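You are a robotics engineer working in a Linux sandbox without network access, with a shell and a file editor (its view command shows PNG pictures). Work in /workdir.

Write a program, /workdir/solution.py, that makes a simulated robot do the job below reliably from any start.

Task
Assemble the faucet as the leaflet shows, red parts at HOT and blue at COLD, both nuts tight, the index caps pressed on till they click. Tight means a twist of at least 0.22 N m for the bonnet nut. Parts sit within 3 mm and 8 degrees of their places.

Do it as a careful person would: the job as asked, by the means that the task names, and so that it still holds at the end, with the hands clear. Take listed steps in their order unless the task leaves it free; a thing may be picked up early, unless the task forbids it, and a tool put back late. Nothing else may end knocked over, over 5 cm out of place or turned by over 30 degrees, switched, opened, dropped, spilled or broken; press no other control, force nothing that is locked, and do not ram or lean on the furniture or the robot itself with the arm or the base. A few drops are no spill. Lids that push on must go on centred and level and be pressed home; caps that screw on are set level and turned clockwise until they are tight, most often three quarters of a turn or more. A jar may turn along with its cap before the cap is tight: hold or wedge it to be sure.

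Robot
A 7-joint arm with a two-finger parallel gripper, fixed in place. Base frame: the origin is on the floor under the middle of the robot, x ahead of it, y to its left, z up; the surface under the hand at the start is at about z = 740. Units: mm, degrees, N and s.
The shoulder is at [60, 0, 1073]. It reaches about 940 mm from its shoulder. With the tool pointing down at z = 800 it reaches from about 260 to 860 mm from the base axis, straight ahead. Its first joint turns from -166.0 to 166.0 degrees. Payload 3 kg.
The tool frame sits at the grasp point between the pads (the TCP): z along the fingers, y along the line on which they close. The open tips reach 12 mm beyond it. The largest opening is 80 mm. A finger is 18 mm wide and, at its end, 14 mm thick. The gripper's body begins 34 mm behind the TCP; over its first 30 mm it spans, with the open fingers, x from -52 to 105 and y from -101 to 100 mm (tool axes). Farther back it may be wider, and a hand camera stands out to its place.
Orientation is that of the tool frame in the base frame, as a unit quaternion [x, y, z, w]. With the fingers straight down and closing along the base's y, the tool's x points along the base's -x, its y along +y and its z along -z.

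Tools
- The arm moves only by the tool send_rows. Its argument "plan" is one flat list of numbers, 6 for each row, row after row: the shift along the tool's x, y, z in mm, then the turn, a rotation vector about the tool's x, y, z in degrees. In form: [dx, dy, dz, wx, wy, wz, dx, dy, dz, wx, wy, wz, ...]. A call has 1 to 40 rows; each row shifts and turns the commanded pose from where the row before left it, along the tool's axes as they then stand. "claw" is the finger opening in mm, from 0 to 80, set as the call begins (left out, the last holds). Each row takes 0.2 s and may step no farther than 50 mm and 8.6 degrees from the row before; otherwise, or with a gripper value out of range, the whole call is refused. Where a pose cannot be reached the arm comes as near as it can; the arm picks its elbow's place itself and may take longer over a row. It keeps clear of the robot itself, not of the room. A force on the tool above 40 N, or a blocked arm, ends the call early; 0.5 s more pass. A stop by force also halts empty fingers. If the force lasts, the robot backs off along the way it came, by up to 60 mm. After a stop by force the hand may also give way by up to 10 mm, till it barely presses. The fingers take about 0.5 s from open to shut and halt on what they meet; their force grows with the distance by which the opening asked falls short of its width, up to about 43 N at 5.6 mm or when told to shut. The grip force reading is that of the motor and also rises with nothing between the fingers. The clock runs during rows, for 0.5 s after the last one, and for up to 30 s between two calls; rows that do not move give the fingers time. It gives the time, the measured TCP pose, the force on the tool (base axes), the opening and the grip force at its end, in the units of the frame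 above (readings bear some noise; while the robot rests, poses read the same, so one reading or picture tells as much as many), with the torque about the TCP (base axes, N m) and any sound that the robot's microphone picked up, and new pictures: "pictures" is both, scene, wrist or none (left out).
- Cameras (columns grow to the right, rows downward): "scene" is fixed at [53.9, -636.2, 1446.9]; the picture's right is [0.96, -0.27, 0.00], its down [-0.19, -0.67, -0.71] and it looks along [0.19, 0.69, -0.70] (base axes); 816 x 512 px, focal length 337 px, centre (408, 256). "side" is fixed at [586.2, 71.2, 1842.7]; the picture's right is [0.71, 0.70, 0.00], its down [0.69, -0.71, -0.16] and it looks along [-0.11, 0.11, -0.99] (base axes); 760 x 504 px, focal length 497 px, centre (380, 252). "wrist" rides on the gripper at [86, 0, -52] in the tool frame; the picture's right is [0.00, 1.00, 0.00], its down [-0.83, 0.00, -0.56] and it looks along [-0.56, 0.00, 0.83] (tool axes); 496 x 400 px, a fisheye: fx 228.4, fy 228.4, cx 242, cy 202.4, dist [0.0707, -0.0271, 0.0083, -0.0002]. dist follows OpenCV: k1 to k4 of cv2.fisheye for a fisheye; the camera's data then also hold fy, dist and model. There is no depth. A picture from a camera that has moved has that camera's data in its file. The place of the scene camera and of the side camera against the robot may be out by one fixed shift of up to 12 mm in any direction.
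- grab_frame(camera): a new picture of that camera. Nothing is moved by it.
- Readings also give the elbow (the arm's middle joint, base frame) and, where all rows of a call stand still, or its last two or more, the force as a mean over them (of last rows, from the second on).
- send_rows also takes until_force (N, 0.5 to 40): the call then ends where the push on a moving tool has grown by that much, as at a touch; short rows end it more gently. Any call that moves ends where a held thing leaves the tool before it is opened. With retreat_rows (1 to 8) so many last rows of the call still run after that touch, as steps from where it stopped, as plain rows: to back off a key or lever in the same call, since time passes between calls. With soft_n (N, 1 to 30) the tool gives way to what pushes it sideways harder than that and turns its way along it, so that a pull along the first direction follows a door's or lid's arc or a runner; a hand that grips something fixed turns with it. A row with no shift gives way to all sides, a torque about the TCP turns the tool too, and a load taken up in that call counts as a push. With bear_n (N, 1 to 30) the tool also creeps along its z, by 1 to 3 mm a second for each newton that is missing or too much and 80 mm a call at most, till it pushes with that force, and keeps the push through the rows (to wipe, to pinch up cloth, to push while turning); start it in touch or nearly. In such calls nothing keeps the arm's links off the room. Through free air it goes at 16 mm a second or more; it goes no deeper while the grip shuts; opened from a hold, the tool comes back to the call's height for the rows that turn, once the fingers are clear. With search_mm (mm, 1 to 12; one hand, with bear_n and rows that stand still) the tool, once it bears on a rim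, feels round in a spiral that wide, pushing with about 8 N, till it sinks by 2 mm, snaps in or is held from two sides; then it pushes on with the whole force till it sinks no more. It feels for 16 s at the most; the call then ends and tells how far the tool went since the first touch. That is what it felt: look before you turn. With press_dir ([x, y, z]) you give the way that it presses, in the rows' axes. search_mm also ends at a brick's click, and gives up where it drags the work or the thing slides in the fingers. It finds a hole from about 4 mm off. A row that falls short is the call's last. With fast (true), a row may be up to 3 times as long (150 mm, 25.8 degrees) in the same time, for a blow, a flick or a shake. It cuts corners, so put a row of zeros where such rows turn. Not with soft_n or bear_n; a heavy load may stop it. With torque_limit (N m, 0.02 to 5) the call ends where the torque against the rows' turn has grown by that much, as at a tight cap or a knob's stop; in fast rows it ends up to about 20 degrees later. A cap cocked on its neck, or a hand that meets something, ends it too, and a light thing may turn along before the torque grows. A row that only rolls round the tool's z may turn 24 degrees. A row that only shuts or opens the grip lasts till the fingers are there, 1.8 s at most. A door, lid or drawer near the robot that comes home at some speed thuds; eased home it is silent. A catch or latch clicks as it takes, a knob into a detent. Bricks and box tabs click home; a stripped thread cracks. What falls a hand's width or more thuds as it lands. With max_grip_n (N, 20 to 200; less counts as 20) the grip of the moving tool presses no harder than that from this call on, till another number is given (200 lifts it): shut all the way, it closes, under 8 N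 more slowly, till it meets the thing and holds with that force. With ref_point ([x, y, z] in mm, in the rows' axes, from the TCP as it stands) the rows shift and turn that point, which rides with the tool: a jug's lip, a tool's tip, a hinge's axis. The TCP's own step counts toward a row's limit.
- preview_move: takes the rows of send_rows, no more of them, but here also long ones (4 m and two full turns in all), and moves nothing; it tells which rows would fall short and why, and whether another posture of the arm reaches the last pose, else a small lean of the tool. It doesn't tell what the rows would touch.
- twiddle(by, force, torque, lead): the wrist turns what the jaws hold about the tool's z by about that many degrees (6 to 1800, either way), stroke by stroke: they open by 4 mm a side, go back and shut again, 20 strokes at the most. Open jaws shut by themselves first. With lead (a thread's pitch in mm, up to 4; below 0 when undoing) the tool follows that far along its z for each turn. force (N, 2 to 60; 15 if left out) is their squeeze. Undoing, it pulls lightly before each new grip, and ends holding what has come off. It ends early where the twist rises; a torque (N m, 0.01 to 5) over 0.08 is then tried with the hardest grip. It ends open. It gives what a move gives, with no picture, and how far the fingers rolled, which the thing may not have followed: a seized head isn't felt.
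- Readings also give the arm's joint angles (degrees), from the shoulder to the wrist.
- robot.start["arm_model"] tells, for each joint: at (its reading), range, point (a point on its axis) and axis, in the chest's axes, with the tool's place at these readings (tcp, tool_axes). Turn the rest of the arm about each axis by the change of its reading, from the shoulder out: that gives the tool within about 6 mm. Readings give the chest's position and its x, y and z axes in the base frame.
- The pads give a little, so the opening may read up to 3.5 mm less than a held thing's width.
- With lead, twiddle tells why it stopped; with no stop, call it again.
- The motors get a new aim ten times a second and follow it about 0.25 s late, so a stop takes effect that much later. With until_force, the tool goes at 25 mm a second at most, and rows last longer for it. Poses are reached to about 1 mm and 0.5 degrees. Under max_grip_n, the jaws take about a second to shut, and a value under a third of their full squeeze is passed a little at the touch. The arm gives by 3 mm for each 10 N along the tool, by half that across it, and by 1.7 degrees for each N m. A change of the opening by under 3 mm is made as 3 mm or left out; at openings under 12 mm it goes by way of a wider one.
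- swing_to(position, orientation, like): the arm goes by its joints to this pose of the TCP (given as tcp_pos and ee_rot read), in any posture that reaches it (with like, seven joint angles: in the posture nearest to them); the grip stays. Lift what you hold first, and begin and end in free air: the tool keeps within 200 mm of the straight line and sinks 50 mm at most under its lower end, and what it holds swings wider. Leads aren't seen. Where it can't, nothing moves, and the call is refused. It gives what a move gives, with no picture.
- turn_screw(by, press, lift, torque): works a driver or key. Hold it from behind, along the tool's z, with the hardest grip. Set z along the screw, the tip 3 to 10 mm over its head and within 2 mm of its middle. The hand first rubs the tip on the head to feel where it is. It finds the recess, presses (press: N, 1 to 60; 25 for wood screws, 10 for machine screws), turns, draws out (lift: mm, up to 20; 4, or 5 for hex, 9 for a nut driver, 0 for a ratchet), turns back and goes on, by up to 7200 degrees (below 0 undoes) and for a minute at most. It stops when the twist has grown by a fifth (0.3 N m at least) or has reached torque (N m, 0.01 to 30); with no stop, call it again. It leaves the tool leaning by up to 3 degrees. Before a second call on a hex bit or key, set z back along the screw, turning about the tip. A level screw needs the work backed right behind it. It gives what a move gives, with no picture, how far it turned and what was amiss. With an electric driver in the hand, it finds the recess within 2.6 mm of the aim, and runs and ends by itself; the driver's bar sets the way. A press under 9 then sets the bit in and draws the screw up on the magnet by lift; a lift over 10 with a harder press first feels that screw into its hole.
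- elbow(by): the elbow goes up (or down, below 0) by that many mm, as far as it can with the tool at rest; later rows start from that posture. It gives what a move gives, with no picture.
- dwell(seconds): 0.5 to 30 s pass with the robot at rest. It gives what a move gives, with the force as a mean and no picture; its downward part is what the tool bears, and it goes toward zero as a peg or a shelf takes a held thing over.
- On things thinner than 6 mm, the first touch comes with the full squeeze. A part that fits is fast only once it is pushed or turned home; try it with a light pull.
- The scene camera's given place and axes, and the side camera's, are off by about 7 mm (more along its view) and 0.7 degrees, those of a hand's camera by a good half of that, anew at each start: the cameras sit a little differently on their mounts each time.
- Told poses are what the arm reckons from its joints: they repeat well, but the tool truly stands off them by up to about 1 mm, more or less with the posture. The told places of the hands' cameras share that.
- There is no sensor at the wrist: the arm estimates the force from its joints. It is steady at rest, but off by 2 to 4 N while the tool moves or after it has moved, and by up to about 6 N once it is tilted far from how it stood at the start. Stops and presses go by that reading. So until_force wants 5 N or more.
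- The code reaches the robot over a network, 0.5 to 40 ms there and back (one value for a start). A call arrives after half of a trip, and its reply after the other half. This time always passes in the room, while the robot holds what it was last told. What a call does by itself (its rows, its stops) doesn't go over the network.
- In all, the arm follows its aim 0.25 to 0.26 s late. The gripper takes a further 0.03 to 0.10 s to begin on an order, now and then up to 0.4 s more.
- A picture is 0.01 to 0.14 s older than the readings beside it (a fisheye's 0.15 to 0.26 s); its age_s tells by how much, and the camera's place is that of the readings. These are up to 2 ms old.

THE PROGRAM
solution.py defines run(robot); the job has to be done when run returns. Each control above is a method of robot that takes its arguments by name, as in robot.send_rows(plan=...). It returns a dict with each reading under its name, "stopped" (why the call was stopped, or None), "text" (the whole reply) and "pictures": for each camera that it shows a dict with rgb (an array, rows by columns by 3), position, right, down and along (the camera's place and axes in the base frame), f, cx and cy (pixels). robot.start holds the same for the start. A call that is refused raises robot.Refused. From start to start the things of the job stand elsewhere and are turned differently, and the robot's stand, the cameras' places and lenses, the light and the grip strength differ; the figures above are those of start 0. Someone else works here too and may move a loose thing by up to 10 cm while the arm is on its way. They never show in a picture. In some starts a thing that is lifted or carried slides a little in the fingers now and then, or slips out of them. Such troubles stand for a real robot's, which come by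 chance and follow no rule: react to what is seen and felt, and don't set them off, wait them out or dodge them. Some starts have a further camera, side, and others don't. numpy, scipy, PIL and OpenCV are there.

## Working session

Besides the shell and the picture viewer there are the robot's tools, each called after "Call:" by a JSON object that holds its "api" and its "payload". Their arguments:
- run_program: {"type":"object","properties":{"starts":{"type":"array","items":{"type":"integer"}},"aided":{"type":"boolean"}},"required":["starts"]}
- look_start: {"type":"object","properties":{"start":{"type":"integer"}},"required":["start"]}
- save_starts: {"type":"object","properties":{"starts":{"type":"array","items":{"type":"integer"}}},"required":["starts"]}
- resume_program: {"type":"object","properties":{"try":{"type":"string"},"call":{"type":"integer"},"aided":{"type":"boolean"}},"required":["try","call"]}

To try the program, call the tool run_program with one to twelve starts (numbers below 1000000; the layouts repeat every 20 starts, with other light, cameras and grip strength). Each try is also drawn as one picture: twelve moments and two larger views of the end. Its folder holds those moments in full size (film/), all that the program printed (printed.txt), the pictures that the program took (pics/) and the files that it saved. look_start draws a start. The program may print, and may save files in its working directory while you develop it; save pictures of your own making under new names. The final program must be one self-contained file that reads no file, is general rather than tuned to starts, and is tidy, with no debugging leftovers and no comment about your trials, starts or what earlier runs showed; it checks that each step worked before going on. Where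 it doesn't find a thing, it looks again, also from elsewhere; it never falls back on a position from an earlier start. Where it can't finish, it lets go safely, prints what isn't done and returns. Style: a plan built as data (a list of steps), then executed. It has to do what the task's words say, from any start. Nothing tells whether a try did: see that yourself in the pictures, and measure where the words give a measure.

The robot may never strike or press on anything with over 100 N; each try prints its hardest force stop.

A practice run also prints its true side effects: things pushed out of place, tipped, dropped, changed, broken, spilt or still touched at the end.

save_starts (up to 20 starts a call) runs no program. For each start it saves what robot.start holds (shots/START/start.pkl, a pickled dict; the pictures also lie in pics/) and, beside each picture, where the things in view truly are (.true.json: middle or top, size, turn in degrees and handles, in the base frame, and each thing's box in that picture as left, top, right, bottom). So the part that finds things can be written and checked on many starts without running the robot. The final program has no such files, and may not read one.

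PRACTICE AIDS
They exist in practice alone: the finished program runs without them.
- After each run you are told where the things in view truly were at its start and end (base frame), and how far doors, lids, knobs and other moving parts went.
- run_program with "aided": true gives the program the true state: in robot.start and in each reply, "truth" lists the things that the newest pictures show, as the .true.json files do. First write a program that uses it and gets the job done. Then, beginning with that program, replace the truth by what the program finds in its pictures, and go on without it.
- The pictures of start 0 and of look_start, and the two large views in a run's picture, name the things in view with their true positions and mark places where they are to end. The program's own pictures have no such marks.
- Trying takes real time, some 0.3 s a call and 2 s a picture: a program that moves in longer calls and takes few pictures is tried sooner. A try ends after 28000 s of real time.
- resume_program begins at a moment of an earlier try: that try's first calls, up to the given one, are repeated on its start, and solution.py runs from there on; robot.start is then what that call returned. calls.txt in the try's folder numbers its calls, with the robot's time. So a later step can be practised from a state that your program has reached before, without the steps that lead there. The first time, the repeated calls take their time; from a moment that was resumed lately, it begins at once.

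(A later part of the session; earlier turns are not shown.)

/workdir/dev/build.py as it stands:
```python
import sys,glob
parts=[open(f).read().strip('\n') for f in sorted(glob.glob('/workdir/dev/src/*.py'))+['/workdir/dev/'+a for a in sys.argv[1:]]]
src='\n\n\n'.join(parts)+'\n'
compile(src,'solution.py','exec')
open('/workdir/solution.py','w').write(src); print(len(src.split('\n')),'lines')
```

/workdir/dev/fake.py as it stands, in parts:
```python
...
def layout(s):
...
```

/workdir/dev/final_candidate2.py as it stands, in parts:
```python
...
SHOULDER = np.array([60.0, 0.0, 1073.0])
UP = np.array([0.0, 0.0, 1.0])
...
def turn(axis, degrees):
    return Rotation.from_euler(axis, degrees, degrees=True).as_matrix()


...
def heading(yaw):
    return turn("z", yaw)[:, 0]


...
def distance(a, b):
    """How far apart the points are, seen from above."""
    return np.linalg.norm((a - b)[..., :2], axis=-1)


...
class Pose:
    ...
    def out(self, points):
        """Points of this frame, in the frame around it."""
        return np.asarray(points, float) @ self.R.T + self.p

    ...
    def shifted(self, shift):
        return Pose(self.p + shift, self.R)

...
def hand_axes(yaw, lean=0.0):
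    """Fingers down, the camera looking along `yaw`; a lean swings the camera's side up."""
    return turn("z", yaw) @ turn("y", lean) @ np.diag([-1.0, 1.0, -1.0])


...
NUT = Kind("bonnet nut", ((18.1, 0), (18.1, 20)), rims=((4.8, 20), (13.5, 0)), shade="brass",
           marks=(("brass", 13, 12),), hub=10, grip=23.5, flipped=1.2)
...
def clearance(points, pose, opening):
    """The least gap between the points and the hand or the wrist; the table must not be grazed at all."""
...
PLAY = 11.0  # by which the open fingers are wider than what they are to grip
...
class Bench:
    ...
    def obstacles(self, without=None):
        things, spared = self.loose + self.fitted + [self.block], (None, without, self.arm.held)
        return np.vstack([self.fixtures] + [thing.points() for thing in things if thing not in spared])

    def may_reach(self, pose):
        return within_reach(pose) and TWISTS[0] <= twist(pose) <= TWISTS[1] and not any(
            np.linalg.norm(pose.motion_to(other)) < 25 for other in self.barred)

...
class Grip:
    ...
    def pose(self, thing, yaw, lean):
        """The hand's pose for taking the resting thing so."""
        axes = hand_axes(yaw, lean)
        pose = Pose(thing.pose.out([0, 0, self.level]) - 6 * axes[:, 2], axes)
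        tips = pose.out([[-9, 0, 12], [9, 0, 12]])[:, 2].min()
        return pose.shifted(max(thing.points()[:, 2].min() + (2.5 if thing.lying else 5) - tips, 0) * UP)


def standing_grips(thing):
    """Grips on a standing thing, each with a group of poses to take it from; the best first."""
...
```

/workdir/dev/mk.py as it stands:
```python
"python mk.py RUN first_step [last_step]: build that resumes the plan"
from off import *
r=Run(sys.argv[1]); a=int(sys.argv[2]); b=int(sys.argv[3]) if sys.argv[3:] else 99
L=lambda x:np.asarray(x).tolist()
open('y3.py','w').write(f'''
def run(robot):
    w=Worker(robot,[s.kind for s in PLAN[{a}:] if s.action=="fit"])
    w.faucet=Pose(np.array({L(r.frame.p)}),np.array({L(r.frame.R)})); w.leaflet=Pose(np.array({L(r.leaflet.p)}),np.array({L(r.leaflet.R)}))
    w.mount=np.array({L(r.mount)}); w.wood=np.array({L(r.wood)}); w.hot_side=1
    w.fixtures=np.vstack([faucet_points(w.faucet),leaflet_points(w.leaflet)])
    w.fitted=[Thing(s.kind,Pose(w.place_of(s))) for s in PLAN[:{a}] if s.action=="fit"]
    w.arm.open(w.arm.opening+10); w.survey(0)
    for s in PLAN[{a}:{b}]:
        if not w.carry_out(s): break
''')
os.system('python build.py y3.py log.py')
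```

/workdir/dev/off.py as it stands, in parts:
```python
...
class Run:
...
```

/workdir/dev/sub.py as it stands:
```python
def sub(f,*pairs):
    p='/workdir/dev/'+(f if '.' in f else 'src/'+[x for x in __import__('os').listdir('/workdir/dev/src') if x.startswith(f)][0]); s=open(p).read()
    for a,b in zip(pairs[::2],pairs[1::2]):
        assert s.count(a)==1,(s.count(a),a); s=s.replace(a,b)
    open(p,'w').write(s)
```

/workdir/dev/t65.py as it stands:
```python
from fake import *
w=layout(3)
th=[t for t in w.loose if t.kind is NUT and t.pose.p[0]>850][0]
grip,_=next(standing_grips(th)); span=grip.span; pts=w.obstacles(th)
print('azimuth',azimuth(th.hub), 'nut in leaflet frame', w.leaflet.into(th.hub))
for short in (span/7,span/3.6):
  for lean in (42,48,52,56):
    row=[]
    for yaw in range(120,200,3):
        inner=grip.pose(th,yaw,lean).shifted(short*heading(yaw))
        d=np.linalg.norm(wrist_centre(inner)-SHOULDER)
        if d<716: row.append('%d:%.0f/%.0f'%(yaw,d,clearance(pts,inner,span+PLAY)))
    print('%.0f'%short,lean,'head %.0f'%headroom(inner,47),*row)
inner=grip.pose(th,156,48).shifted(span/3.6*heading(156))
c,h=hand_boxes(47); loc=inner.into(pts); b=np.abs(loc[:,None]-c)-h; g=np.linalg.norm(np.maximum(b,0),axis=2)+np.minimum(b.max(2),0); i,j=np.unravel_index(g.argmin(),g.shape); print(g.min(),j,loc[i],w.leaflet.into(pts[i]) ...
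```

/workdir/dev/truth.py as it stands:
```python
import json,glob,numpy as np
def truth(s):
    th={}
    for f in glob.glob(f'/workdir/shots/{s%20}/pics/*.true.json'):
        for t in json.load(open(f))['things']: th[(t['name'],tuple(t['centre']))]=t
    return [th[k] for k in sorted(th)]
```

```bash
cd /workdir; cat dev/src/e_scene.py; sed -n 1,80p dev/src/d_faucet.py; grep -n "def hand_axes" -A12 dev/src/a_head.py; grep -n "def wrist_centre" -A12 dev/src/*.py
```

```text
# ---------------------------------------------------------------- room for the hand

def sheet(corner, along, across, spacing):
    """Points that cover a parallelogram."""
    a, b = (np.linspace(0, 1, int(np.linalg.norm(side) / spacing) + 2) for side in (along, across))
    return (np.array(corner) + a[:, None, None] * along + b[:, None] * across).reshape(-1, 3)


def faucet_points(frame):
    """Points on the slab, the deck, the spout with its aerator, and the necks."""
    faces = [sheet([-x, -y, z], [2 * x, 0, 0], [0, 2 * y, 0], 8)
             for (x, y), z in ((SLAB_HALF, SLAB_TOP), (DECK_HALF, DECK_TOP), ((12, 140), TABLE + 8))]
    faces += [sheet([9, -14, NECK_TOP - depth], [-122, 0, 19.5], [0, 28, 0], 7) for depth in (4, 14, 24)]
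    faces.append(circle(10, DECK_TOP - 4) - [100, 0, 0])
    faces += [circle(14, NECK_TOP) + [0, y, 0] for y in (-NECK_Y, NECK_Y)]
    return frame.at_z(0).out(np.vstack(faces))


def leaflet_points(edge):
    """Points on the leaflet's sloping face and the sides of its stand, with a margin."""
    faces = [sheet([-10, -218, 0], [193, 0, 265], [0, 436, 0], 14)]
    faces += [sheet([-10 + run, y, 0], [0, 0, run * 265 / 193], [14, 0, 0], 14)
              for run in range(20, 200, 28) for y in (-218, 218)]
    return edge.out(np.vstack(faces))


def hand_boxes(opening):
    """Centres and half sizes, in the tool frame, of boxes round the fingers, the gripper, the camera and the flange."""
    fingers = [[[-9, side * opening / 2, z], [9, side * (opening / 2 + thickness), z + 23]]
               for side in (-1, 1) for z, thickness in ((-11, 14), (-34, 18))]
    corners = np.array(fingers + [[[-18, -98, -70], [18, 98, -34]], [[-32, -101, -100], [32, 101, -70]],
                                  [[-54, -22, -100], [0, 22, -43]], [[0, -20, -100], [105, 20, -68]],
                                  [[62, -20, -100], [105, 20, -45]], [[-55, -90, -260], [55, 90, -100]]])
    return corners.mean(1), np.ptp(corners, axis=1) / 2


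def wrist_centre(pose):
    """The wrist lies 207 mm behind the TCP and 88 mm aside, towards the shoulder."""
    flange = pose.out([0, 0, -207])
    inward = SHOULDER - flange
    return flange + 88 * unit(inward - (inward @ pose.R[:, 2]) * pose.R[:, 2])


def headroom(pose, opening):
    """The height of the hand's or the wrist's lowest point over the table."""
    centres, halves = hand_boxes(opening)
    return min(*(pose.out(centres)[:, 2] - halves @ np.abs(pose.R[2])), wrist_centre(pose)[2] - 80) - TABLE


def clearance(points, pose, opening):
    """The least gap between the points and the hand or the wrist; the table must not be grazed at all."""
    if headroom(pose, opening) < 2:
        return -np.inf
    wrist = wrist_centre(pose)
    across = unit(np.cross(pose.R[:, 2], SHOULDER - wrist))
    balls = wrist - 65 * across, wrist + 65 * across, wrist + 110 * unit(SHOULDER + 80 * UP - wrist)
    gap = min(np.linalg.norm(points - ball, axis=1).min() for ball in balls) - 65
    (centres, halves), local = hand_boxes(opening), pose.into(points)
    beyond = np.abs(local[np.abs(local[:, :2]).max(1) < 140, None] - centres) - halves
    return np.min(np.linalg.norm(np.maximum(beyond, 0), axis=2) + np.minimum(beyond.max(2), 0), initial=gap)
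# ---------------------------------------------------------------- the faucet

def off_slab(frame, points):
    """How far the points lie outside the slab's outline."""
    return np.max(np.abs(frame.into(points)[..., :2]) - SLAB_HALF, -1)


def spot_faucet(view):
    """The faucet's frame as one picture shows it: two brass necks on a grey slab, with wood all round. Or None."""
    grid = plane_grid(Pose(at_height(view.camera.p, NECK_TOP - 6)), (800, 800), 4)
    brass = cv2.GaussianBlur(view.sample(view.shades["brass"] * view.clear, view.project(grid)), (0, 0), 2.0)
    spots = [at_height(grid[cell], SLAB_TOP) for cell in peaks(brass, 9, 0.25)[:16]]
    rated = []
    for left, right in product(spots, spots):
        frame = Pose((left + right) / 2, turn("z", bearing(left - right) - 90))
        if abs(np.linalg.norm(left - right) - 2 * NECK_Y) > 14 or frame.R[:, 0] @ (frame.p - SHOULDER) < 0:
            continue
        points = plane_grid(frame, (84, 150), 6)
        margin = off_slab(frame, points)
        slab, around = (points[part & view.shows(points)] for part in (margin < -4, margin > 14))
        if len(slab) > 0.7 * np.sum(margin < -4) and len(around) > 0.4 * np.sum(margin > 14):
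            stone = np.mean(blend([view], slab, "grey") - blend([view], slab, "wood"))
            if stone > 0.5 and blend([view], around, "wood").mean() > 0.45:
                rated.append((stone, frame))
    return best_of(rated)


def read_labels(views, frame):
    """The side of the red HOT label, +1 or -1 along the faucet's y."""
    label = plane_grid(Pose(np.array([LABEL_X, LABEL_Y, 0])), (6, 16), 2).reshape(-1, 3)
    labels = frame.out([label, label * [1, -1, 1]])
    contrast = np.subtract(*(blend(views, labels, "red") - blend(views, labels, "blue")).mean(1))
    if abs(contrast) < 0.15:
        raise Failed("the HOT and COLD labels do not show")
    return int(np.sign(contrast))


def calibrate(views, frame):
    """The correction of the camera's mount that makes all views agree on the slab's speckles."""
    spots = [(x, y) for x in (-45, 45) for y in range(-100, 101, 25)] + [(x, y) for x in (-15, 15) for y in (-103, 103)]
    half, mount = 12, np.zeros(6)
    for reach in (22, 4):
        window = plane_grid(Pose(np.zeros(3)), (half + reach,) * 2, 1.0)
        pairs = []
        for spot in spots:
            tiles = {}
            for view in views:
                pixels = view.project(frame.out(window + [*spot, 0]))
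                if view.sample(view.clear, pixels[reach:-reach, reach:-reach]).min() > 0.5:
                    tile = view.sample(view.rgb[..., 1].copy(), pixels)
                    tiles[view] = cv2.GaussianBlur(tile, (0, 0), 0.9) - cv2.GaussianBlur(tile, (0, 0), 4)
            for one, other in combinations(tiles, 2):
                match = cv2.matchTemplate(tiles[other], tiles[one][reach:-reach, reach:-reach], cv2.TM_CCOEFF_NORMED)
                shift = summit(match) if match.max() > 0.6 else None
                if shift is not None:
                    ends = frame.out([[*spot, 0], [*(spot + shift - reach), 0]])
                    pairs.append([views.index(one), *one.project(ends[0]), views.index(other), *other.project(ends[1])])
        if len(pairs) < 20:
            raise Failed("the slab shows too little to calibrate the camera on")
        sightings = np.reshape(pairs, (-1, 3))

        def mismatch(guess):
            points = np.zeros((len(sightings), 3))
            for index, view in enumerate(views):
                view.set_mount(guess)
                own = sightings[:, 0] == index
                points[own] = view.on_plane(sightings[own, 1:], SLAB_TOP)
            return np.r_[(points[::2] - points[1::2])[:, :2].ravel(), guess[:3] * 0.02, guess[3:] * 0.2]

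        for scale in (3.0, 0.3):
            mount = least_squares(mismatch, mount, loss="cauchy", f_scale=scale).x
        mismatch(mount)
    return mount


def measure_necks(frame, views):
    """The faucet's frame from its two necks; `views` holds, for each side, views from above that neck."""
    necks = {}
    for side in (1, -1):
        guess = Pose(at_height(frame.out([0, side * NECK_Y, 0]), DECK_TOP))
127:def hand_axes(yaw, lean=0.0):
128-    """Fingers down, the camera looking along `yaw`; a lean swings the camera's side up."""
129-    return turn("z", yaw) @ turn("y", lean) @ np.diag([-1.0, 1.0, -1.0])
130-
131-
132-def hand_yaw(axes):
133-    return bearing([axes[1, 1], -axes[0, 1]])
134-
135-
dev/src/e_scene.py:37:def wrist_centre(pose):
dev/src/e_scene.py-38-    """The wrist lies 207 mm behind the TCP and 88 mm aside, towards the shoulder."""
dev/src/e_scene.py-39-    flange = pose.out([0, 0, -207])
dev/src/e_scene.py-40-    inward = SHOULDER - flange
dev/src/e_scene.py-41-    return flange + 88 * unit(inward - (inward @ pose.R[:, 2]) * pose.R[:, 2])
dev/src/e_scene.py-42-
dev/src/e_scene.py-43-
dev/src/e_scene.py-44-def headroom(pose, opening):
dev/src/e_scene.py-45-    """The height of the hand's or the wrist's lowest point over the table."""
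dev/src/e_scene.py-46-    centres, halves = hand_boxes(opening)
dev/src/e_scene.py-47-    return min(*(pose.out(centres)[:, 2] - halves @ np.abs(pose.R[2])), wrist_centre(pose)[2] - 80) - TABLE
dev/src/e_scene.py-48-
dev/src/e_scene.py-49-
```

```bash
cd /workdir/dev; python t65.py; cat off.py; cat log.py
```

```text
azimuth 16.68049152480733 nut in leaflet frame [ 81.89 259.59  10.  ]
5 42 head 7 159:715/-9 162:712/-11 165:710/-13 168:707/-14 171:705/-14 174:704/-13 177:702/-14 180:701/-13 183:701/-12 186:700/-14 189:700/-14 192:699/-12 195:699/-12 198:699/-14
5 48 head 7 156:714/-6 159:711/-8 162:708/-10 165:705/-13 168:703/-14 171:702/-16 174:700/-17 177:699/-15 180:698/-14 183:698/-15 186:698/-14 189:698/-13 192:698/-18 195:698/-25 198:698/-32
5 52 head -1 156:712/-9 159:709/-12 162:706/-15 165:703/-17 168:701/-18 171:700/-18 174:699/-20 177:698/-23 180:698/-25 183:698/-26 186:698/-25 189:698/-23 192:698/-inf 195:698/-inf 198:698/-inf
5 56 head -16 153:715/-inf 156:711/-inf 159:708/-inf 162:705/-inf 165:702/-inf 168:700/-inf 171:699/-inf 174:698/-inf 177:698/-inf 180:698/-inf 183:698/-inf 186:699/-inf 189:700/-inf 192:700/-inf 195:701/-inf 198:701/-inf
10 42 head 7 156:715/-4 159:712/-6 162:709/-7 165:706/-9 168:703/-11 171:701/-13 174:700/-14 177:698/-12 180:697/-14 183:696/-14 186:695/-13 189:695/-12 192:695/-13 195:694/-14 198:694/-14
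10 48 head 7 153:715/-0 156:711/-3 159:707/-5 162:704/-7 165:702/-9 168:699/-11 171:697/-13 174:696/-14 177:695/-16 180:694/-17 183:694/-15 186:693/-14 189:693/-14 192:693/-18 195:693/-26 198:693/-32
10 52 head -1 153:713/-3 156:709/-8 159:705/-12 162:702/-15 165:700/-17 168:698/-18 171:696/-18 174:695/-21 177:694/-24 180:693/-26 183:693/-27 186:693/-26 189:694/-24 192:694/-inf 195:694/-inf 198:694/-inf
10 56 head -16 153:712/-inf 156:708/-inf 159:704/-inf 162:701/-inf 165:698/-inf 168:696/-inf 171:695/-inf 174:694/-inf 177:694/-inf 180:694/-inf 183:694/-inf 186:695/-inf 189:695/-inf 192:696/-inf 195:696/-inf 198:696/-inf
-2.5412683605398456 4 [ 12.44  57.35 -36.54] [ 30.21 218.    55.21]
"offline helpers"
import sys,glob,json,pickle,os
sys.path.insert(0,'/workdir/dev')
from truth import truth
exec(''.join(open(f).read() for f in sorted(glob.glob('/workdir/dev/src/*.py'))))
np.set_printoptions(suppress=True,precision=2,linewidth=200)
def getpic(f):
    d=json.load(open(f[:-4]+'.json')); d['rgb']=cv2.imread(f)[...,::-1].copy(); return d
def survey(run):
    d=pickle.load(open(run+'/log.pkl','rb')); vs=[]
    for e in d['log']:
        if e['tag']=='sweep': continue
        vs.append(View(e['pic'],e['opening'],np.zeros(6),vs[0].wood if vs else None)); vs[-1].tag=e['tag']; vs[-1].truth=e['truth']
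    return vs,Pose(*d['frame'])
def save(im,f='/workdir/dev/v.png'): cv2.imwrite(f,np.clip(im,0,255).astype(np.uint8)[...,::-1])
def overlay(v,k,p,half=50,sc=3,dots=True):
    c=v.project(p.out([0,0,k.height/2])).round().astype(int)
    M=np.array([[-sc,0,(c[0]+half)*sc],[0,-sc,(c[1]+half)*sc]],float)
    im=cv2.warpAffine((255*(v.rgb/255)**.75).astype(np.uint8),M,(2*half*sc,)*2,flags=cv2.INTER_CUBIC)
    if dots:
        px=v.project(p.out(k.outline(p.into(v.camera.p))[0])); px=px[v.sample(v.clear,px)>.99]
        for q in px@M[:,:2].T+M[:,2]: cv2.circle(im,tuple(q.round().astype(int)),1,(0,255,0),-1)
    return im
def grid(ts,cols):
    ts=list(ts)
    while len(ts)%cols: ts.append(np.zeros_like(ts[0]))
    return np.vstack([np.hstack(ts[i:i+cols]) for i in range(0,len(ts),cols)])
NAMES={'red valve cartridge':RED_CARTRIDGE,'blue valve cartridge':BLUE_CARTRIDGE,'red index cap':RED_CAP,'blue index cap':BLUE_CAP,'bonnet nut':NUT,'chrome collar':COLLAR,'acrylic knob':KNOB,'lift rod':ROD}
ALL=[RED_CARTRIDGE,BLUE_CARTRIDGE,NUT,NUT,COLLAR,COLLAR,KNOB,KNOB,RED_CAP,BLUE_CAP,ROD]
KIND={k.name:k for k in ALL}
class Run:
    def __init__(s,r):
        s.dir=glob.glob('/workdir/runs/'+r+'*')[0] if not r.startswith(('runs','/')) else r
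        d=pickle.load(open(s.dir+'/log.pkl','rb')); s.calls=d['calls']; s.mount=d['mount']; s.wood=d['wood']
        s.frame=d['frame'] and Pose(*d['frame']); s.leaflet=d['leaflet'] and Pose(*d['leaflet'])
    def view(s,i):
        c=s.calls[i]; p=dict(c['pic'],rgb=cv2.imdecode(c['pic']['rgb'],1)); v=View(p,c['opening'],s.mount,s.wood); v.truth=c['truth']; v.call=c; v.i=i; return v
    def pics(s,*tags): return [i for i,c in enumerate(s.calls) if c['pic'] and all(t in c['st'] for t in tags)]
def full(v,sc=1,label=''):
    im=cv2.resize((255*(v.rgb[::-1,::-1]/255)**.75).astype(np.uint8),None,fx=sc,fy=sc,interpolation=cv2.INTER_CUBIC); cv2.putText(im,label,(3,14),0,.5,(255,255,0),1); return im
import pickle, sys, traceback, builtins
_run = run
def run(robot):
    np.set_printoptions(suppress=True, precision=1, linewidth=200)
    STD=('time_s','tcp_pos','ee_rot','ft_force','wrist_torque','opening','grasp_force','joint angles','elbow','joints allow','chest','mean force','stops so far')
    NM={'red valve cartridge':RED_CARTRIDGE,'blue valve cartridge':BLUE_CARTRIDGE,'red index cap':RED_CAP,'blue index cap':BLUE_CAP,'bonnet nut':NUT,'chrome collar':COLLAR,'acrylic knob':KNOB,'lift rod':ROD}
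    out=open('log.txt','w'); calls=[]; W=[]; state={}
    def note(*a): builtins.print(*a,file=out); out.flush()
    def both(*a): builtins.print('[%d]'%(len(calls)-1),*a); note('**',*a)
    globals()['print']=both; globals()['note']=lambda *a: note('**',*a)
    init=Bench.__init__
    def init2(self,*a): W.append(self); init(self,*a)
    Bench.__init__=init2
    read=Arm.read
    def read2(self,r):
        h=self.held
        try: return read(self,r)
        finally: logit(self,r,h)
    def logit(self,r,h):
        f=sys._getframe(2); st=[]
        while f:
            if f.f_code.co_filename==read.__code__.co_filename and f.f_code.co_name not in('run','send','read2','picture','<genexpr>','<listcomp>','<lambda>','carry_out','map'): st.append(f.f_code.co_name)
            f=f.f_back
        ex=[l[:150].replace('the force on the tool changed by as much as was asked','touch').split('; the commanded')[0] for l in r['text'].split('\n') if not l.startswith(STD)]
        hs=''
        if h and r.get('truth'):
            mid=self.hold.out([0,0,h.kind.height/2]); want=self.pose.out(mid); c=[t for t in r['truth'] if NM.get(t['name']) is h.kind]
            if c:
                t=min(c,key=lambda t:np.linalg.norm(t['centre']-want)); d=self.pose.into(t['centre'])-mid; dt=t['tilt']-(self.pose@self.hold).tilt
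                hs='held %s off %s tilt %s/%.0f'%(h.kind.name,d,t['tilt'],dt)
                if self.held and state.get('h') is self.hold and (np.linalg.norm(d-state['d'])>3.5 or abs(dt-state['t'])>6.5): builtins.print('[%d] SLIDE'%len(calls),'<'.join(st[:3]),hs,'was',state['d'],'%.0f'%state['t'])
                state.update(h=self.hold,d=d,t=dt)
        note(len(calls),'%.1f'%r['time_s'],'<'.join(st),self.pose.p,'tw %.0f ln %.0f'%(twist(self.pose),180-self.pose.tilt),'o %.1f/%.0f'%(r['opening'],r['grasp_force']),'F',self.force,'Tz %.2f'%r['wrist_torque'][2],'q3 %.0f'%r['joint angles'][2],hs,'|'.join(ex))
        odd=[e for e in ex if not e.endswith('touch') and 'snap' not in e and ('tighten' not in st or 'open' not in st) and 'raise_elbow' not in st or 'heard' in e and 'snap' not in e or 'limit at' in e]
        if odd and 'feel_down' not in st and 'left the tool' not in ''.join(odd): builtins.print('[%d]'%len(calls),'<'.join(st[-3:]),self.pose.p,'|'.join(odd).replace('the tool went since the first touch','search')[:90])
        pic=(r.get('pictures') or {}).get('wrist')
        calls.append(dict(st=st,t=r['time_s'],p=self.pose.p,R=self.pose.R,opening=r['opening'],truth=r.get('truth'),text=ex,held=h and (h.kind.name,self.hold.p,self.hold.R),
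            pic=pic and dict(pic,rgb=cv2.imencode('.png',np.asarray(pic['rgb']))[1])))
    Arm.read=read2
    try: _run(robot)
    except Exception: builtins.print(traceback.format_exc()[-900:])
    w=W[0]
    pickle.dump(dict(calls=calls,mount=w.mount,wood=w.wood,hot=w.hot_side,frame=w.faucet and (w.faucet.p,w.faucet.R),leaflet=w.leaflet and (w.leaflet.p,w.leaflet.R)),open('log.pkl','wb'))
```

```bash
cd /workdir/dev; cat > t70.py <<'E'
from fake import *
w=layout(3)
th=[t for t in w.loose if t.kind is NUT and t.pose.p[0]>850][0]
pts=w.obstacles(th)
for xy in ((901,252),(904,241),(910,232),(920,250),(930,270),(880,228),(940,240)):
    th.pose=Pose(np.array([*xy,740.]))
    grip,_=next(standing_grips(th)); span=grip.span
    res=[]
    for short in (span/3.6,):
      for lean in (35,42,48):
        for yaw in range(0,360,3):
            inner=grip.pose(th,yaw,lean).shifted(short*heading(yaw))
            if w.may_reach(inner): res.append((clearance(pts,inner,span+PLAY),lean,yaw))
    a=max(res) if res else None
    # roll of the closing line
    res=[]
    for roll in (-20,-10,10,20):
      for lean in (35,42,48):
        for yaw in range(0,360,3):
            inner=grip.pose(th,yaw,lean).shifted(span/3.6*heading(yaw))
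            R=turn('z',yaw)@turn('x',roll)@turn('z',-yaw)
            c=th.hub; p=Pose(c+R@(inner.p-c)+abs(np.sin(np.radians(roll)))*35*UP,R@inner.R)
            if w.may_reach(p): res.append((clearance(pts,p,span+PLAY),lean,yaw,roll))
    b=max(res) if res else None
    res=[];res2=[]
    for lean in range(-50,51,5):
        for yaw in range(0,360,5):
          for spin in range(-90,91,15):
            R=hand_axes(yaw,lean)@turn('z',spin)
            corners=np.array(list(product((-9,9),(-14,14),(12,))))@R.T
            low=corners[corners[:,2]<corners[:,2].min()+.1].mean(0)
            p=Pose(th.pose.out([0,0,20])-low,R)
            if w.may_reach(p):
                res.append((clearance(pts,p,0),lean,yaw,spin))
                if spin==0: res2.append(res[-1])
    print(xy,'r %.0f'%distance(th.hub,SHOULDER),'grip',a and np.round(a),'rolled',b and np.round(b),'top',res2 and np.round(max(res2)),'spun',res and np.round(max(res)))
E
python t70.py
```

```text
(901, 252) r 878 grip [ -3.  48. 156.] rolled [  7.  48. 138. -20.] top [ -6.  50. 160.   0.] spun [ -4.  50. 155. -15.]
(904, 241) r 878 grip [ -8.  48. 156.] rolled [  4.  48. 135. -20.] top [ -9.  40. 190.   0.] spun [ -9.  40. 190.   0.]
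(910, 232) r 881 grip [-13.  42. 177.] rolled [ -5.  48. 138. -20.] top [-10.  40. 180.   0.] spun [ -9. -40.  10.  15.]
(920, 250) r 896 grip [-13.  48. 189.] rolled [-10.  42. 189.  10.] top [] spun []
(930, 270) r 911 grip None rolled None top [] spun []
(880, 228) r 851 grip [ -3.  48. 141.] rolled [  2.  35. 117. -20.] top [  5.  50. 140.   0.] spun [  7.  50. 150.  30.]
(940, 240) r 912 grip None rolled None top [] spun []
```

```bash
cd /workdir/dev; python - <<'E'
from sub import sub
sub('h', "reaches = ((0, 4), (span / 7, 4), (span / 3.6, 4), (span / 3.6, -8))", "reaches = ((0, 4), (span / 7, 4), (span / 3.6, 4), (span / 3.6, -8), (span / 3.6, -16))")
E
python build.py log.py; grep -n "reaches = " ../solution.py
```

```text
1532 lines
1226:        reaches = ((0, 4), (span / 7, 4), (span / 3.6, 4), (span / 3.6, -8), (span / 3.6, -16))
```

Call:
{"api": "run_program", "payload": {"starts": [323], "aided": true}}

```text
start 323: the program ran to its end; ended at 630 s after 382 calls; force stops 0; side effects: none; picture: runs/054_start323/film.png
truly, at the start (base frame, mm): red valve cartridge middle [720.0, 337.0, 772.0], turned 168.0 degrees; chrome collar middle [532.0, 441.0, 753.0], turned -144.0 degrees; acrylic knob middle [567.0, 46.0, 757.0], turned 9.0 degrees; blue valve cartridge middle [587.0, 318.0, 772.0], turned 22.0 degrees; chrome collar middle [660.0, 247.0, 753.0], turned 159.0 degrees; acrylic knob middle [550.0, -264.0, 757.0], turned -22.0 degrees; lift rod middle [626.0, -132.0, 790.0], turned -81.0 degrees; bonnet nut middle [746.0, 452.0, 750.0], turned 30.0 degrees; red index cap middle [557.0, -176.0, 747.0], turned -73.0 degrees; bonnet nut middle [901.0, 252.0, 750.0], turned -91.0 degrees; blue index cap middle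 [744.0, -143.0, 747.0], turned 80.0 degrees
truly, at the end (base frame, mm): red valve cartridge middle [690.0, 141.0, 819.0], turned 148.0 degrees; chrome collar middle [689.0, 39.0, 800.0], turned 176.0 degrees; acrylic knob middle [691.0, 142.0, 832.0], turned 79.0 degrees; blue valve cartridge middle [690.0, 40.0, 819.0], turned -8.0 degrees; chrome collar middle [689.0, 141.0, 800.0], turned 149.0 degrees; acrylic knob middle [690.0, 40.0, 832.0], turned 18.0 degrees; lift rod middle [711.0, 90.0, 810.0], turned -31.0 degrees; bonnet nut middle [690.0, 39.0, 805.0], turned 0.0 degrees; red index cap middle [690.0, 141.0, 852.0], turned -43.0 degrees; bonnet nut middle [690.0, 141.0, 805.0], turned 177.0 degrees; blue index cap middle [690.0, 39.0, 853.0], turned 110.0 degrees; rod block middle [624.0, -131.0, 755.0], turned -81.0 degrees; leaflet middle [903.0, -9.0, 873.0], turned -93.0 degrees
[148] fit the bonnet nut at COLD: the bonnet nut is no longer where it was
```

```bash
cd /workdir; sed -n 48,80p runs/054_start323/log.txt | cut -c1-200; echo ...; sed -n 140,185p runs/054_start323/log.txt | cut -c1-200; cd dev; cat > t71.py <<'E'
from off import *
r=Run(sys.argv[1]); last=None
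for i,c in enumerate(r.calls):
    if c['pic'] and c['truth']:
        n=[(np.round(t['centre'][:2]).tolist()) for t in c['truth'] if t['name'] in('bonnet nut','leaflet') and t['centre'][0]>780]
        if n and n!=last: print(i,'%.0f'%c['t'],c['st'][:3],n); last=n
E
python t71.py 054_start323
```

```text
47 76.2 move<lower<insert<fit [689.8  39.2 837.1] tw 66 ln 0 o 7.4/24 F [-1.9  0.1  3.7] Tz -0.05 q3 -8 held blue cartridge off [-0.9  0.1 -0.3] tilt 0/-0 
48 77.5 open<let_go<fit [689.9  39.3 836.4] tw 66 ln 0 o 19.4/0 F [-1.2  0.   1.6] Tz -0.02 q3 -8  
49 78.7 move<let_go<fit [689.5  39.1 885.6] tw 66 ln 0 o 19.4/0 F [-1.2  0.8  0.2] Tz -0.10 q3 -8  
50 79.4 look<sits<fit [689.8  39.1 885.3] tw 66 ln 0 o 19.4/0 F [-0.8  0.7  0.7] Tz -0.08 q3 -8  
51 82.9 move<travel<look_from<look_at<measure<find<fetch<fit [811.6 262.4 877.1] tw 151 ln 0 o 19.4/0 F [-0.4  0.2 -1.2] Tz -0.10 q3 12  
52 83.6 look<look_from<look_at<measure<find<fetch<fit [811.5 262.7 877. ] tw 151 ln 0 o 19.4/0 F [-0.4  0.3 -1.5] Tz -0.07 q3 12  
53 87.2 move<travel<look_from<come_down<draw_out<fetch<fit [815.  289.3 805.9] tw 135 ln 48 o 47.4/0 F [-2.5  2.8  2.5] Tz -0.14 q3 -28  
54 87.9 look<look_from<come_down<draw_out<fetch<fit [814.6 289.2 805.2] tw 135 ln 48 o 47.4/0 F [-2.4  2.9  2. ] Tz -0.16 q3 -28  
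55 90.7 move<lower<come_down<draw_out<fetch<fit [815.4 289.2 761.5] tw 135 ln 48 o 47.4/0 F [-2.3  3.2  3.9] Tz -0.05 q3 -28  
56 95.3 move<draw_out<fetch<fit [888.8 256.5 762.2] tw 139 ln 48 o 47.4/0 F [-3.3  5.2  4.9] Tz -0.17 q3 -21  
57 96.6 shut<take<draw_out<fetch<fit [888.7 256.2 761.7] tw 139 ln 48 o 34.9/23 F [-2.3  4.6  3.3] Tz -0.24 q3 -21  
58 100.3 move<draw_out<fetch<fit [816.7 289.  762.4] tw 135 ln 48 o 34.9/23 F [-0.1  3.9  2.2] Tz -0.24 q3 -29 held bonnet nut off [ 1.2 -0.   0.9] tilt 0/-0 
59 101.2 move<lower<draw_out<fetch<fit [817.  288.9 761.4] tw 135 ln 48 o 34.9/23 F [-0.1  4.2  5.8] Tz -0.36 q3 -29 held bonnet nut off [ 1.6 -0.4  1.3] tilt 0/-0 
60 102.5 open<draw_out<fetch<fit [816.9 288.8 760.5] tw 135 ln 48 o 46.9/0 F [-0.3  4.2  3.4] Tz -0.31 q3 -29  
61 104.2 move<draw_out<fetch<fit [816.9 289.3 805.4] tw 135 ln 48 o 46.9/0 F [-0.8  4.5  1.5] Tz -0.25 q3 -28  
62 106.9 move<travel<look_from<look_at<measure<find<fetch<fit [770.  350.9 877.8] tw 104 ln 0 o 46.9/0 F [-0.8 -0.4  0.6] Tz -0.03 q3 3  
63 107.6 look<look_from<look_at<measure<find<fetch<fit [770.2 351.  877.7] tw 104 ln 0 o 46.9/0 F [-0.8 -0.5  0.6] Tz -0.03 q3 3  
64 110.4 move<travel<look_from<come_down<pick<fetch<fit [830.  282.8 791.6] tw 140 ln 15 o 46.9/0 F [-1.1  0.8 -0.1] Tz 0.03 q3 1  
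65 111.1 look<look_from<come_down<pick<fetch<fit [829.9 282.8 791.5] tw 140 ln 15 o 46.9/0 F [-0.9  0.8  0. ] Tz 0.04 q3 1  
66 113.2 move<lower<come_down<pick<fetch<fit [830.2 282.4 763.9] tw 140 ln 15 o 46.9/0 F [-0.8  1.2  0.6] Tz -0.01 q3 1  
67 114.5 shut<take<pick<fetch<fit [830.2 282.4 763.9] tw 140 ln 15 o 35.0/23 F [-0.9  1.   0.4] Tz -0.04 q3 1  
68 115.8 move<lift<pick<fetch<fit [830.3 282.6 808.7] tw 140 ln 15 o 35.0/23 F [-0.3  1.7  0.8] Tz -0.15 q3 2 held bonnet nut off [1.  0.2 0.1] tilt 0/-0 
69 116.5 look<pick<fetch<fit [830.3 282.7 808.6] tw 140 ln 15 o 35.0/23 F [-0.2  1.8  0.6] Tz -0.15 q3 2 held bonnet nut off [ 1.1  0.3 -0. ] tilt 0/-0 
70 119.9 move<travel<set_down<fetch<fit [541.1 289.5 794.5] tw 79 ln 15 o 35.0/23 F [1.3 0.  2. ] Tz 0.05 q3 -11 held bonnet nut off [ 0.7  0.3 -0.2] tilt 0/-0 
71 124.2 move<lower<set_down<fetch<fit [541.3 289.8 763.7] tw 79 ln 15 o 35.0/23 F [ 0.9  1.3 -0.2] Tz 0.06 q3 -11 held bonnet nut off [0.8 0.5 0. ] tilt 0/-0 stopped in row 18: touch
72 125.5 open<let_go<set_down<fetch<fit [541.3 289.8 763.7] tw 79 ln 15 o 47.0/0 F [ 0.7  1.2 -0.6] Tz 0.05 q3 -11  
73 127.2 move<let_go<set_down<fetch<fit [540.7 288.7 855. ] tw 79 ln 15 o 47.0/0 F [ 0.3  0.3 -0.3] Tz 0.08 q3 -10  
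74 128.3 move<travel<look_from<look_at<measure<find<fetch<fit [493.3 366.1 877. ] tw 80 ln 0 o 47.0/0 F [ 1.3  0.8 -0.6] Tz -0.22 q3 2  
75 129.1 look<look_from<look_at<measure<find<fetch<fit [493.2 366.3 877. ] tw 80 ln 0 o 47.0/0 F [ 1.   0.8 -0.6] Tz -0.24 q3 2  
76 131.4 move<travel<look_from<come_down<pick<fetch<fit [541.7 287.8 792.2] tw 79 ln 0 o 47.0/0 F [1.2 1.8 1.5] Tz 0.08 q3 -2  
77 132.2 look<look_from<come_down<pick<fetch<fit [541.4 287.5 792. ] tw 79 ln 0 o 47.0/0 F [1.4 1.9 1.4] Tz 0.05 q3 -2  
78 134.3 move<lower<come_down<pick<fetch<fit [541.5 288.8 762.4] tw 79 ln 0 o 47.0/0 F [0.3 1.7 0.9] Tz -0.04 q3 -2  
79 135.6 shut<take<pick<fetch<fit [541.2 287.9 762.3] tw 79 ln 0 o 35.0/23 F [1.  0.9 0.1] Tz -0.03 q3 -2  
...
139 230.9 move<roll<snug<tighten [689.7 141.1 820.2] tw 30 ln 0 o 35.2/23 F [-1.2  1.   1.2] Tz 0.17 q3 -20  
140 231.6 move<roll<snug<tighten [689.8 141.2 820.2] tw 26 ln 0 o 35.5/23 F [-1.2  1.4  0.5] Tz 0.41 q3 -20  
141 232.3 move<roll<snug<tighten [689.8 141.2 820.2] tw 20 ln 0 o 36.0/23 F [-0.7 -0.6  0.2] Tz 0.09 q3 -21  
142 233.0 move<roll<snug<tighten [689.8 141.2 820.2] tw 15 ln 0 o 36.2/23 F [-1.   0.   0.4] Tz 0.32 q3 -22  
143 234.3 open<tighten [689.8 141.2 820.1] tw 15 ln 0 o 47.2/0 F [-1.1  0.1  0.2] Tz 0.02 q3 -22  
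144 235.2 move<tighten [689.1 140.7 885.6] tw 15 ln 0 o 47.2/0 F [-0.2 -0.6 -0.8] Tz -0.11 q3 -24  
145 238.8 move<travel<look_from<look_at<measure<find<fetch<fit [673.6 507.5 878.7] tw 100 ln 0 o 47.2/0 F [ 1.1 -0.4 -0.4] Tz -0.07 q3 0  
146 239.5 look<look_from<look_at<measure<find<fetch<fit [673.7 507.2 878.3] tw 100 ln 0 o 47.2/0 F [ 0.9 -0.6 -0.3] Tz -0.11 q3 0  
147 244.2 move<travel<look_from<come_down<pick<fetch<fit [745.5 449.9 793.3] tw 47 ln 15 o 47.2/0 F [-1.   1.1  0.4] Tz -0.23 q3 -3  
148 244.9 look<look_from<come_down<pick<fetch<fit [745.4 449.9 793.1] tw 47 ln 15 o 47.2/0 F [-0.9  1.1  0.5] Tz -0.26 q3 -3  
** fit the bonnet nut at COLD: the bonnet nut is no longer where it was
149 249.0 move<travel<look_from<look_at<measure<find<fetch<fit [674.3 507.  878.4] tw 100 ln 0 o 47.2/0 F [-1.   0.3  1.2] Tz -0.23 q3 2  
150 249.7 look<look_from<look_at<measure<find<fetch<fit [673.9 506.7 877.7] tw 100 ln 0 o 47.2/0 F [-0.9  0.3  0.9] Tz -0.13 q3 2  
151 254.3 move<travel<look_from<survey<guesses<find<fetch<fit [ 610.9  394.8 1025.4] tw -36 ln 0 o 47.2/0 F [ 0.1  1.7 -0.4] Tz -0.03 q3 -26  
152 255.1 look<look_from<survey<guesses<find<fetch<fit [ 611.1  394.8 1025.6] tw -36 ln 0 o 47.2/0 F [ 0.6  1.7 -0.1] Tz 0.00 q3 -26  
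153 257.0 move<travel<look_from<survey<guesses<find<fetch<fit [ 611.    94.3 1025.9] tw -10 ln 0 o 47.2/0 F [0.6 4.2 1.5] Tz -0.01 q3 -34  
154 257.7 look<look_from<survey<guesses<find<fetch<fit [ 611.    94.1 1025.6] tw -10 ln 0 o 47.2/0 F [0.1 3.9 1.1] Tz 0.00 q3 -34  
155 259.7 move<travel<look_from<survey<guesses<find<fetch<fit [ 611.4 -206.2 1025.2] tw 21 ln 0 o 47.2/0 F [ 0.5 -0.2 -0.6] Tz 0.03 q3 -48  
156 260.4 look<look_from<survey<guesses<find<fetch<fit [ 610.6 -205.8 1025.1] tw 20 ln 0 o 47.2/0 F [ 0.6  0.1 -0.3] Tz 0.06 q3 -48  
157 267.5 move<travel<look_from<look_at<measure<find<fetch<fit [607.1 579.3 878.2] tw 94 ln 0 o 47.2/0 F [-0.7  0.4 -1.7] Tz -0.14 q3 -5  
158 268.2 look<look_from<look_at<measure<find<fetch<fit [607.5 579.1 878.7] tw 94 ln 0 o 47.2/0 F [-0.9 -0.4 -1.4] Tz -0.22 q3 -5  
159 271.2 move<travel<look_from<come_down<pick<fetch<fit [679.5 522.6 794. ] tw 60 ln 15 o 47.2/0 F [ 0.1  0.2 -1.2] Tz -0.19 q3 -2  
160 271.9 look<look_from<come_down<pick<fetch<fit [678.9 522.4 792.5] tw 60 ln 15 o 47.2/0 F [-0.3  0.1 -1. ] Tz -0.23 q3 -2  
161 274.1 move<lower<come_down<pick<fetch<fit [679.2 522.1 764.2] tw 60 ln 15 o 47.2/0 F [-1.3  1.4 -0.7] Tz -0.03 q3 -1  
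162 275.4 shut<take<pick<fetch<fit [679.2 522.1 764. ] tw 60 ln 15 o 35.8/23 F [-1.4  1.3 -0.6] Tz 0.04 q3 -1  
163 276.5 move<lift<pick<fetch<fit [678.8 523.  808.4] tw 60 ln 15 o 35.8/23 F [-0.1 -0.1 -1.4] Tz -0.06 q3 -4 held bonnet nut off [ 0.3  0.6 -0.7] tilt 0/-0 
164 277.2 look<pick<fetch<fit [679.1 523.  808.5] tw 60 ln 15 o 35.8/23 F [-0.3  0.2 -1.4] Tz 0.00 q3 -4 held bonnet nut off [ 0.4 -0.1 -0.6] tilt 0/-0 
165 280.5 move<travel<set_down<fetch<fit [540.3 309.  794.5] tw 67 ln 15 o 35.8/23 F [0.7 1.8 0.4] Tz 0.07 q3 1 held bonnet nut off [-0.6 -0.1 -0.4] tilt 0/-0 
166 284.8 move<lower<set_down<fetch<fit [540.1 308.7 763.7] tw 67 ln 15 o 35.8/23 F [-1.2  0.5 -0.4] Tz 0.06 q3 3 held bonnet nut off [ 0.1 -0.1 -0.4] tilt 0/-0 stopped in row 18: touch
167 286.1 open<let_go<set_down<fetch<fit [540.1 308.7 763.7] tw 67 ln 15 o 46.9/0 F [-1.1  0.8 -0.9] Tz 0.07 q3 3  
168 287.6 move<let_go<set_down<fetch<fit [540.  308.  854.9] tw 68 ln 15 o 46.9/0 F [-0.5  1.6  0. ] Tz -0.26 q3 0  
169 288.9 move<travel<look_from<look_at<measure<find<fetch<fit [504.5 395.  877.1] tw 68 ln 0 o 46.9/0 F [ 0.4  0.3 -0.1] Tz -0.02 q3 -6  
170 289.6 look<look_from<look_at<measure<find<fetch<fit [504.8 394.7 877.2] tw 68 ln 0 o 46.9/0 F [0.4 0.3 0. ] Tz 0.02 q3 -6  
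171 292.2 move<travel<look_from<come_down<pick<fetch<fit [539.8 310.6 792.4] tw 67 ln 0 o 46.9/0 F [-0.4  1.6 -1.9] Tz 0.01 q3 -8  
172 292.9 look<look_from<come_down<pick<fetch<fit [539.6 310.1 792.1] tw 67 ln 0 o 46.9/0 F [-0.7  1.2 -2.5] Tz 0.05 q3 -8  
173 295.0 move<lower<come_down<pick<fetch<fit [540.3 310.  763.4] tw 67 ln 0 o 46.9/0 F [-0.4  1.8 -0.2] Tz 0.09 q3 -8  
174 296.3 shut<take<pick<fetch<fit [540.3 310.1 763.3] tw 67 ln 0 o 35.8/23 F [-0.2  1.1 -0.7] Tz 0.11 q3 -8  
175 297.6 move<lift<pick<fetch<fit [539.7 309.9 807.5] tw 67 ln 0 o 35.8/23 F [ 0.7  1.3 -0.8] Tz -0.07 q3 -9 held bonnet nut off [ 0.2 -0.3  0.2] tilt 0/-0 
176 298.3 look<pick<fetch<fit [539.5 309.9 807.9] tw 67 ln 0 o 35.8/23 F [ 0.7  1.5 -0.7] Tz -0.14 q3 -9 held bonnet nut off [ 0.1  0.5 -0.4] tilt 0/-0 
177 301.0 move<travel<look_from<insert<fit [690.4  38.8 890.2] tw 67 ln 0 o 35.8/23 F [0.3 2.8 0.1] Tz -0.13 q3 -20 held bonnet nut off [ 0.2  0.5 -0.1] tilt 0/-0 
178 301.7 look<look_from<insert<fit [690.   39.2 890.4] tw 67 ln 0 o 35.8/23 F [ 0.3  2.5 -0.2] Tz -0.17 q3 -21 held bonnet nut off [0.4 0.  0.1] tilt 0/-0 
179 302.4 move<insert<fit [689.9  39.3 884.7] tw 66 ln 0 o 35.8/23 F [0.1 1.1 0.6] Tz -0.08 q3 -20 held bonnet nut off [ 0.5 -0.2  0.4] tilt 0/-0 
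180 309.5 move<lower<insert<fit [690.   39.2 823.4] tw 66 ln 0 o 35.8/23 F [-2.   1.2  2.4] Tz -0.01 q3 -19 held bonnet nut off [ 0.4 -0.1  1.1] tilt 0/-0 
181 310.9 open<let_go<fit [690.   39.1 821.3] tw 66 ln 0 o 46.9/0 F [-1.4  1.7 -0.1] Tz -0.07 q3 -19  
182 312.1 move<let_go<fit [689.7  38.7 886.6] tw 66 ln 0 o 46.9/0 F [ 0.6  1.  -1.4] Tz -0.09 q3 -21  
183 312.9 look<sits<fit [689.8  38.9 886.5] tw 66 ln 0 o 46.9/0 F [ 0.7  1.  -1.3] Tz -0.09 q3 -21  
0 0 ['__init__', '__init__', 'init2'] [[901.0, 252.0]]
5 5 ['look', 'look_from', 'find_faucet'] [[901.0, 252.0], [902.0, -8.0]]
7 8 ['look', 'look_from', 'map_table'] [[901.0, 252.0]]
9 12 ['look', 'look_from', 'map_table'] [[901.0, 252.0], [902.0, -8.0]]
21 36 ['look', 'look_from', 'look_at'] [[901.0, 252.0]]
23 39 ['look', 'look_from', 'come_down'] [[901.0, 252.0], [902.0, -8.0]]
36 57 ['look', 'look_from', 'look_at'] [[901.0, 252.0]]
38 60 ['look', 'look_from', 'come_down'] [[901.0, 252.0], [902.0, -8.0]]
63 108 ['look', 'look_from', 'look_at'] [[831.0, 283.0], [903.0, -9.0]]
69 116 ['look', 'pick', 'fetch'] [[831.0, 282.0], [903.0, -9.0]]
83 140 ['look', 'look_from', 'insert'] [[903.0, -9.0]]
```

```bash
cd /workdir/dev; python mk.py 054_start323 3 5
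```

```text
1543 lines
```

Call:
{"api": "resume_program", "payload": {"try": "053_start323", "call": 66, "aided": true}}

```text
start 323: the program ran to its end; ended at 289 s after 101 calls; force stops 0; side effects: none; picture: runs/055_start323/film.png
truly, at the start (base frame, mm): red valve cartridge middle [720.0, 337.0, 772.0], turned 168.0 degrees; chrome collar middle [532.0, 441.0, 753.0], turned -144.0 degrees; acrylic knob middle [567.0, 46.0, 757.0], turned 9.0 degrees; blue valve cartridge middle [587.0, 318.0, 772.0], turned 22.0 degrees; chrome collar middle [660.0, 247.0, 753.0], turned 159.0 degrees; acrylic knob middle [550.0, -264.0, 757.0], turned -22.0 degrees; lift rod middle [626.0, -132.0, 790.0], turned -81.0 degrees; bonnet nut middle [746.0, 452.0, 750.0], turned 30.0 degrees; red index cap middle [557.0, -176.0, 747.0], turned -73.0 degrees; bonnet nut middle [901.0, 252.0, 750.0], turned -91.0 degrees; blue index cap middle [744.0, -143.0, 747.0], turned 80.0 degrees
truly, at the end (base frame, mm): red valve cartridge middle [690.0, 142.0, 819.0], turned 148.0 degrees; chrome collar middle [532.0, 441.0, 753.0], turned -144.0 degrees; acrylic knob middle [567.0, 46.0, 757.0], turned 9.0 degrees; blue valve cartridge middle [690.0, 39.0, 819.0], turned -7.0 degrees; chrome collar middle [660.0, 247.0, 753.0], turned 159.0 degrees; acrylic knob middle [550.0, -264.0, 757.0], turned -22.0 degrees; lift rod middle [626.0, -132.0, 790.0], turned -81.0 degrees; bonnet nut middle [746.0, 452.0, 750.0], turned 30.0 degrees; red index cap middle [557.0, -176.0, 747.0], turned -73.0 degrees; bonnet nut middle [690.0, 141.0, 805.0], turned 162.0 degrees; blue index cap middle [744.0, -143.0, 747.0], turned 80.0 degrees; leaflet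 middle [906.0, -11.0, 873.0], turned -94.0 degrees; rod block middle [624.0, -131.0, 755.0], turned -81.0 degrees
```

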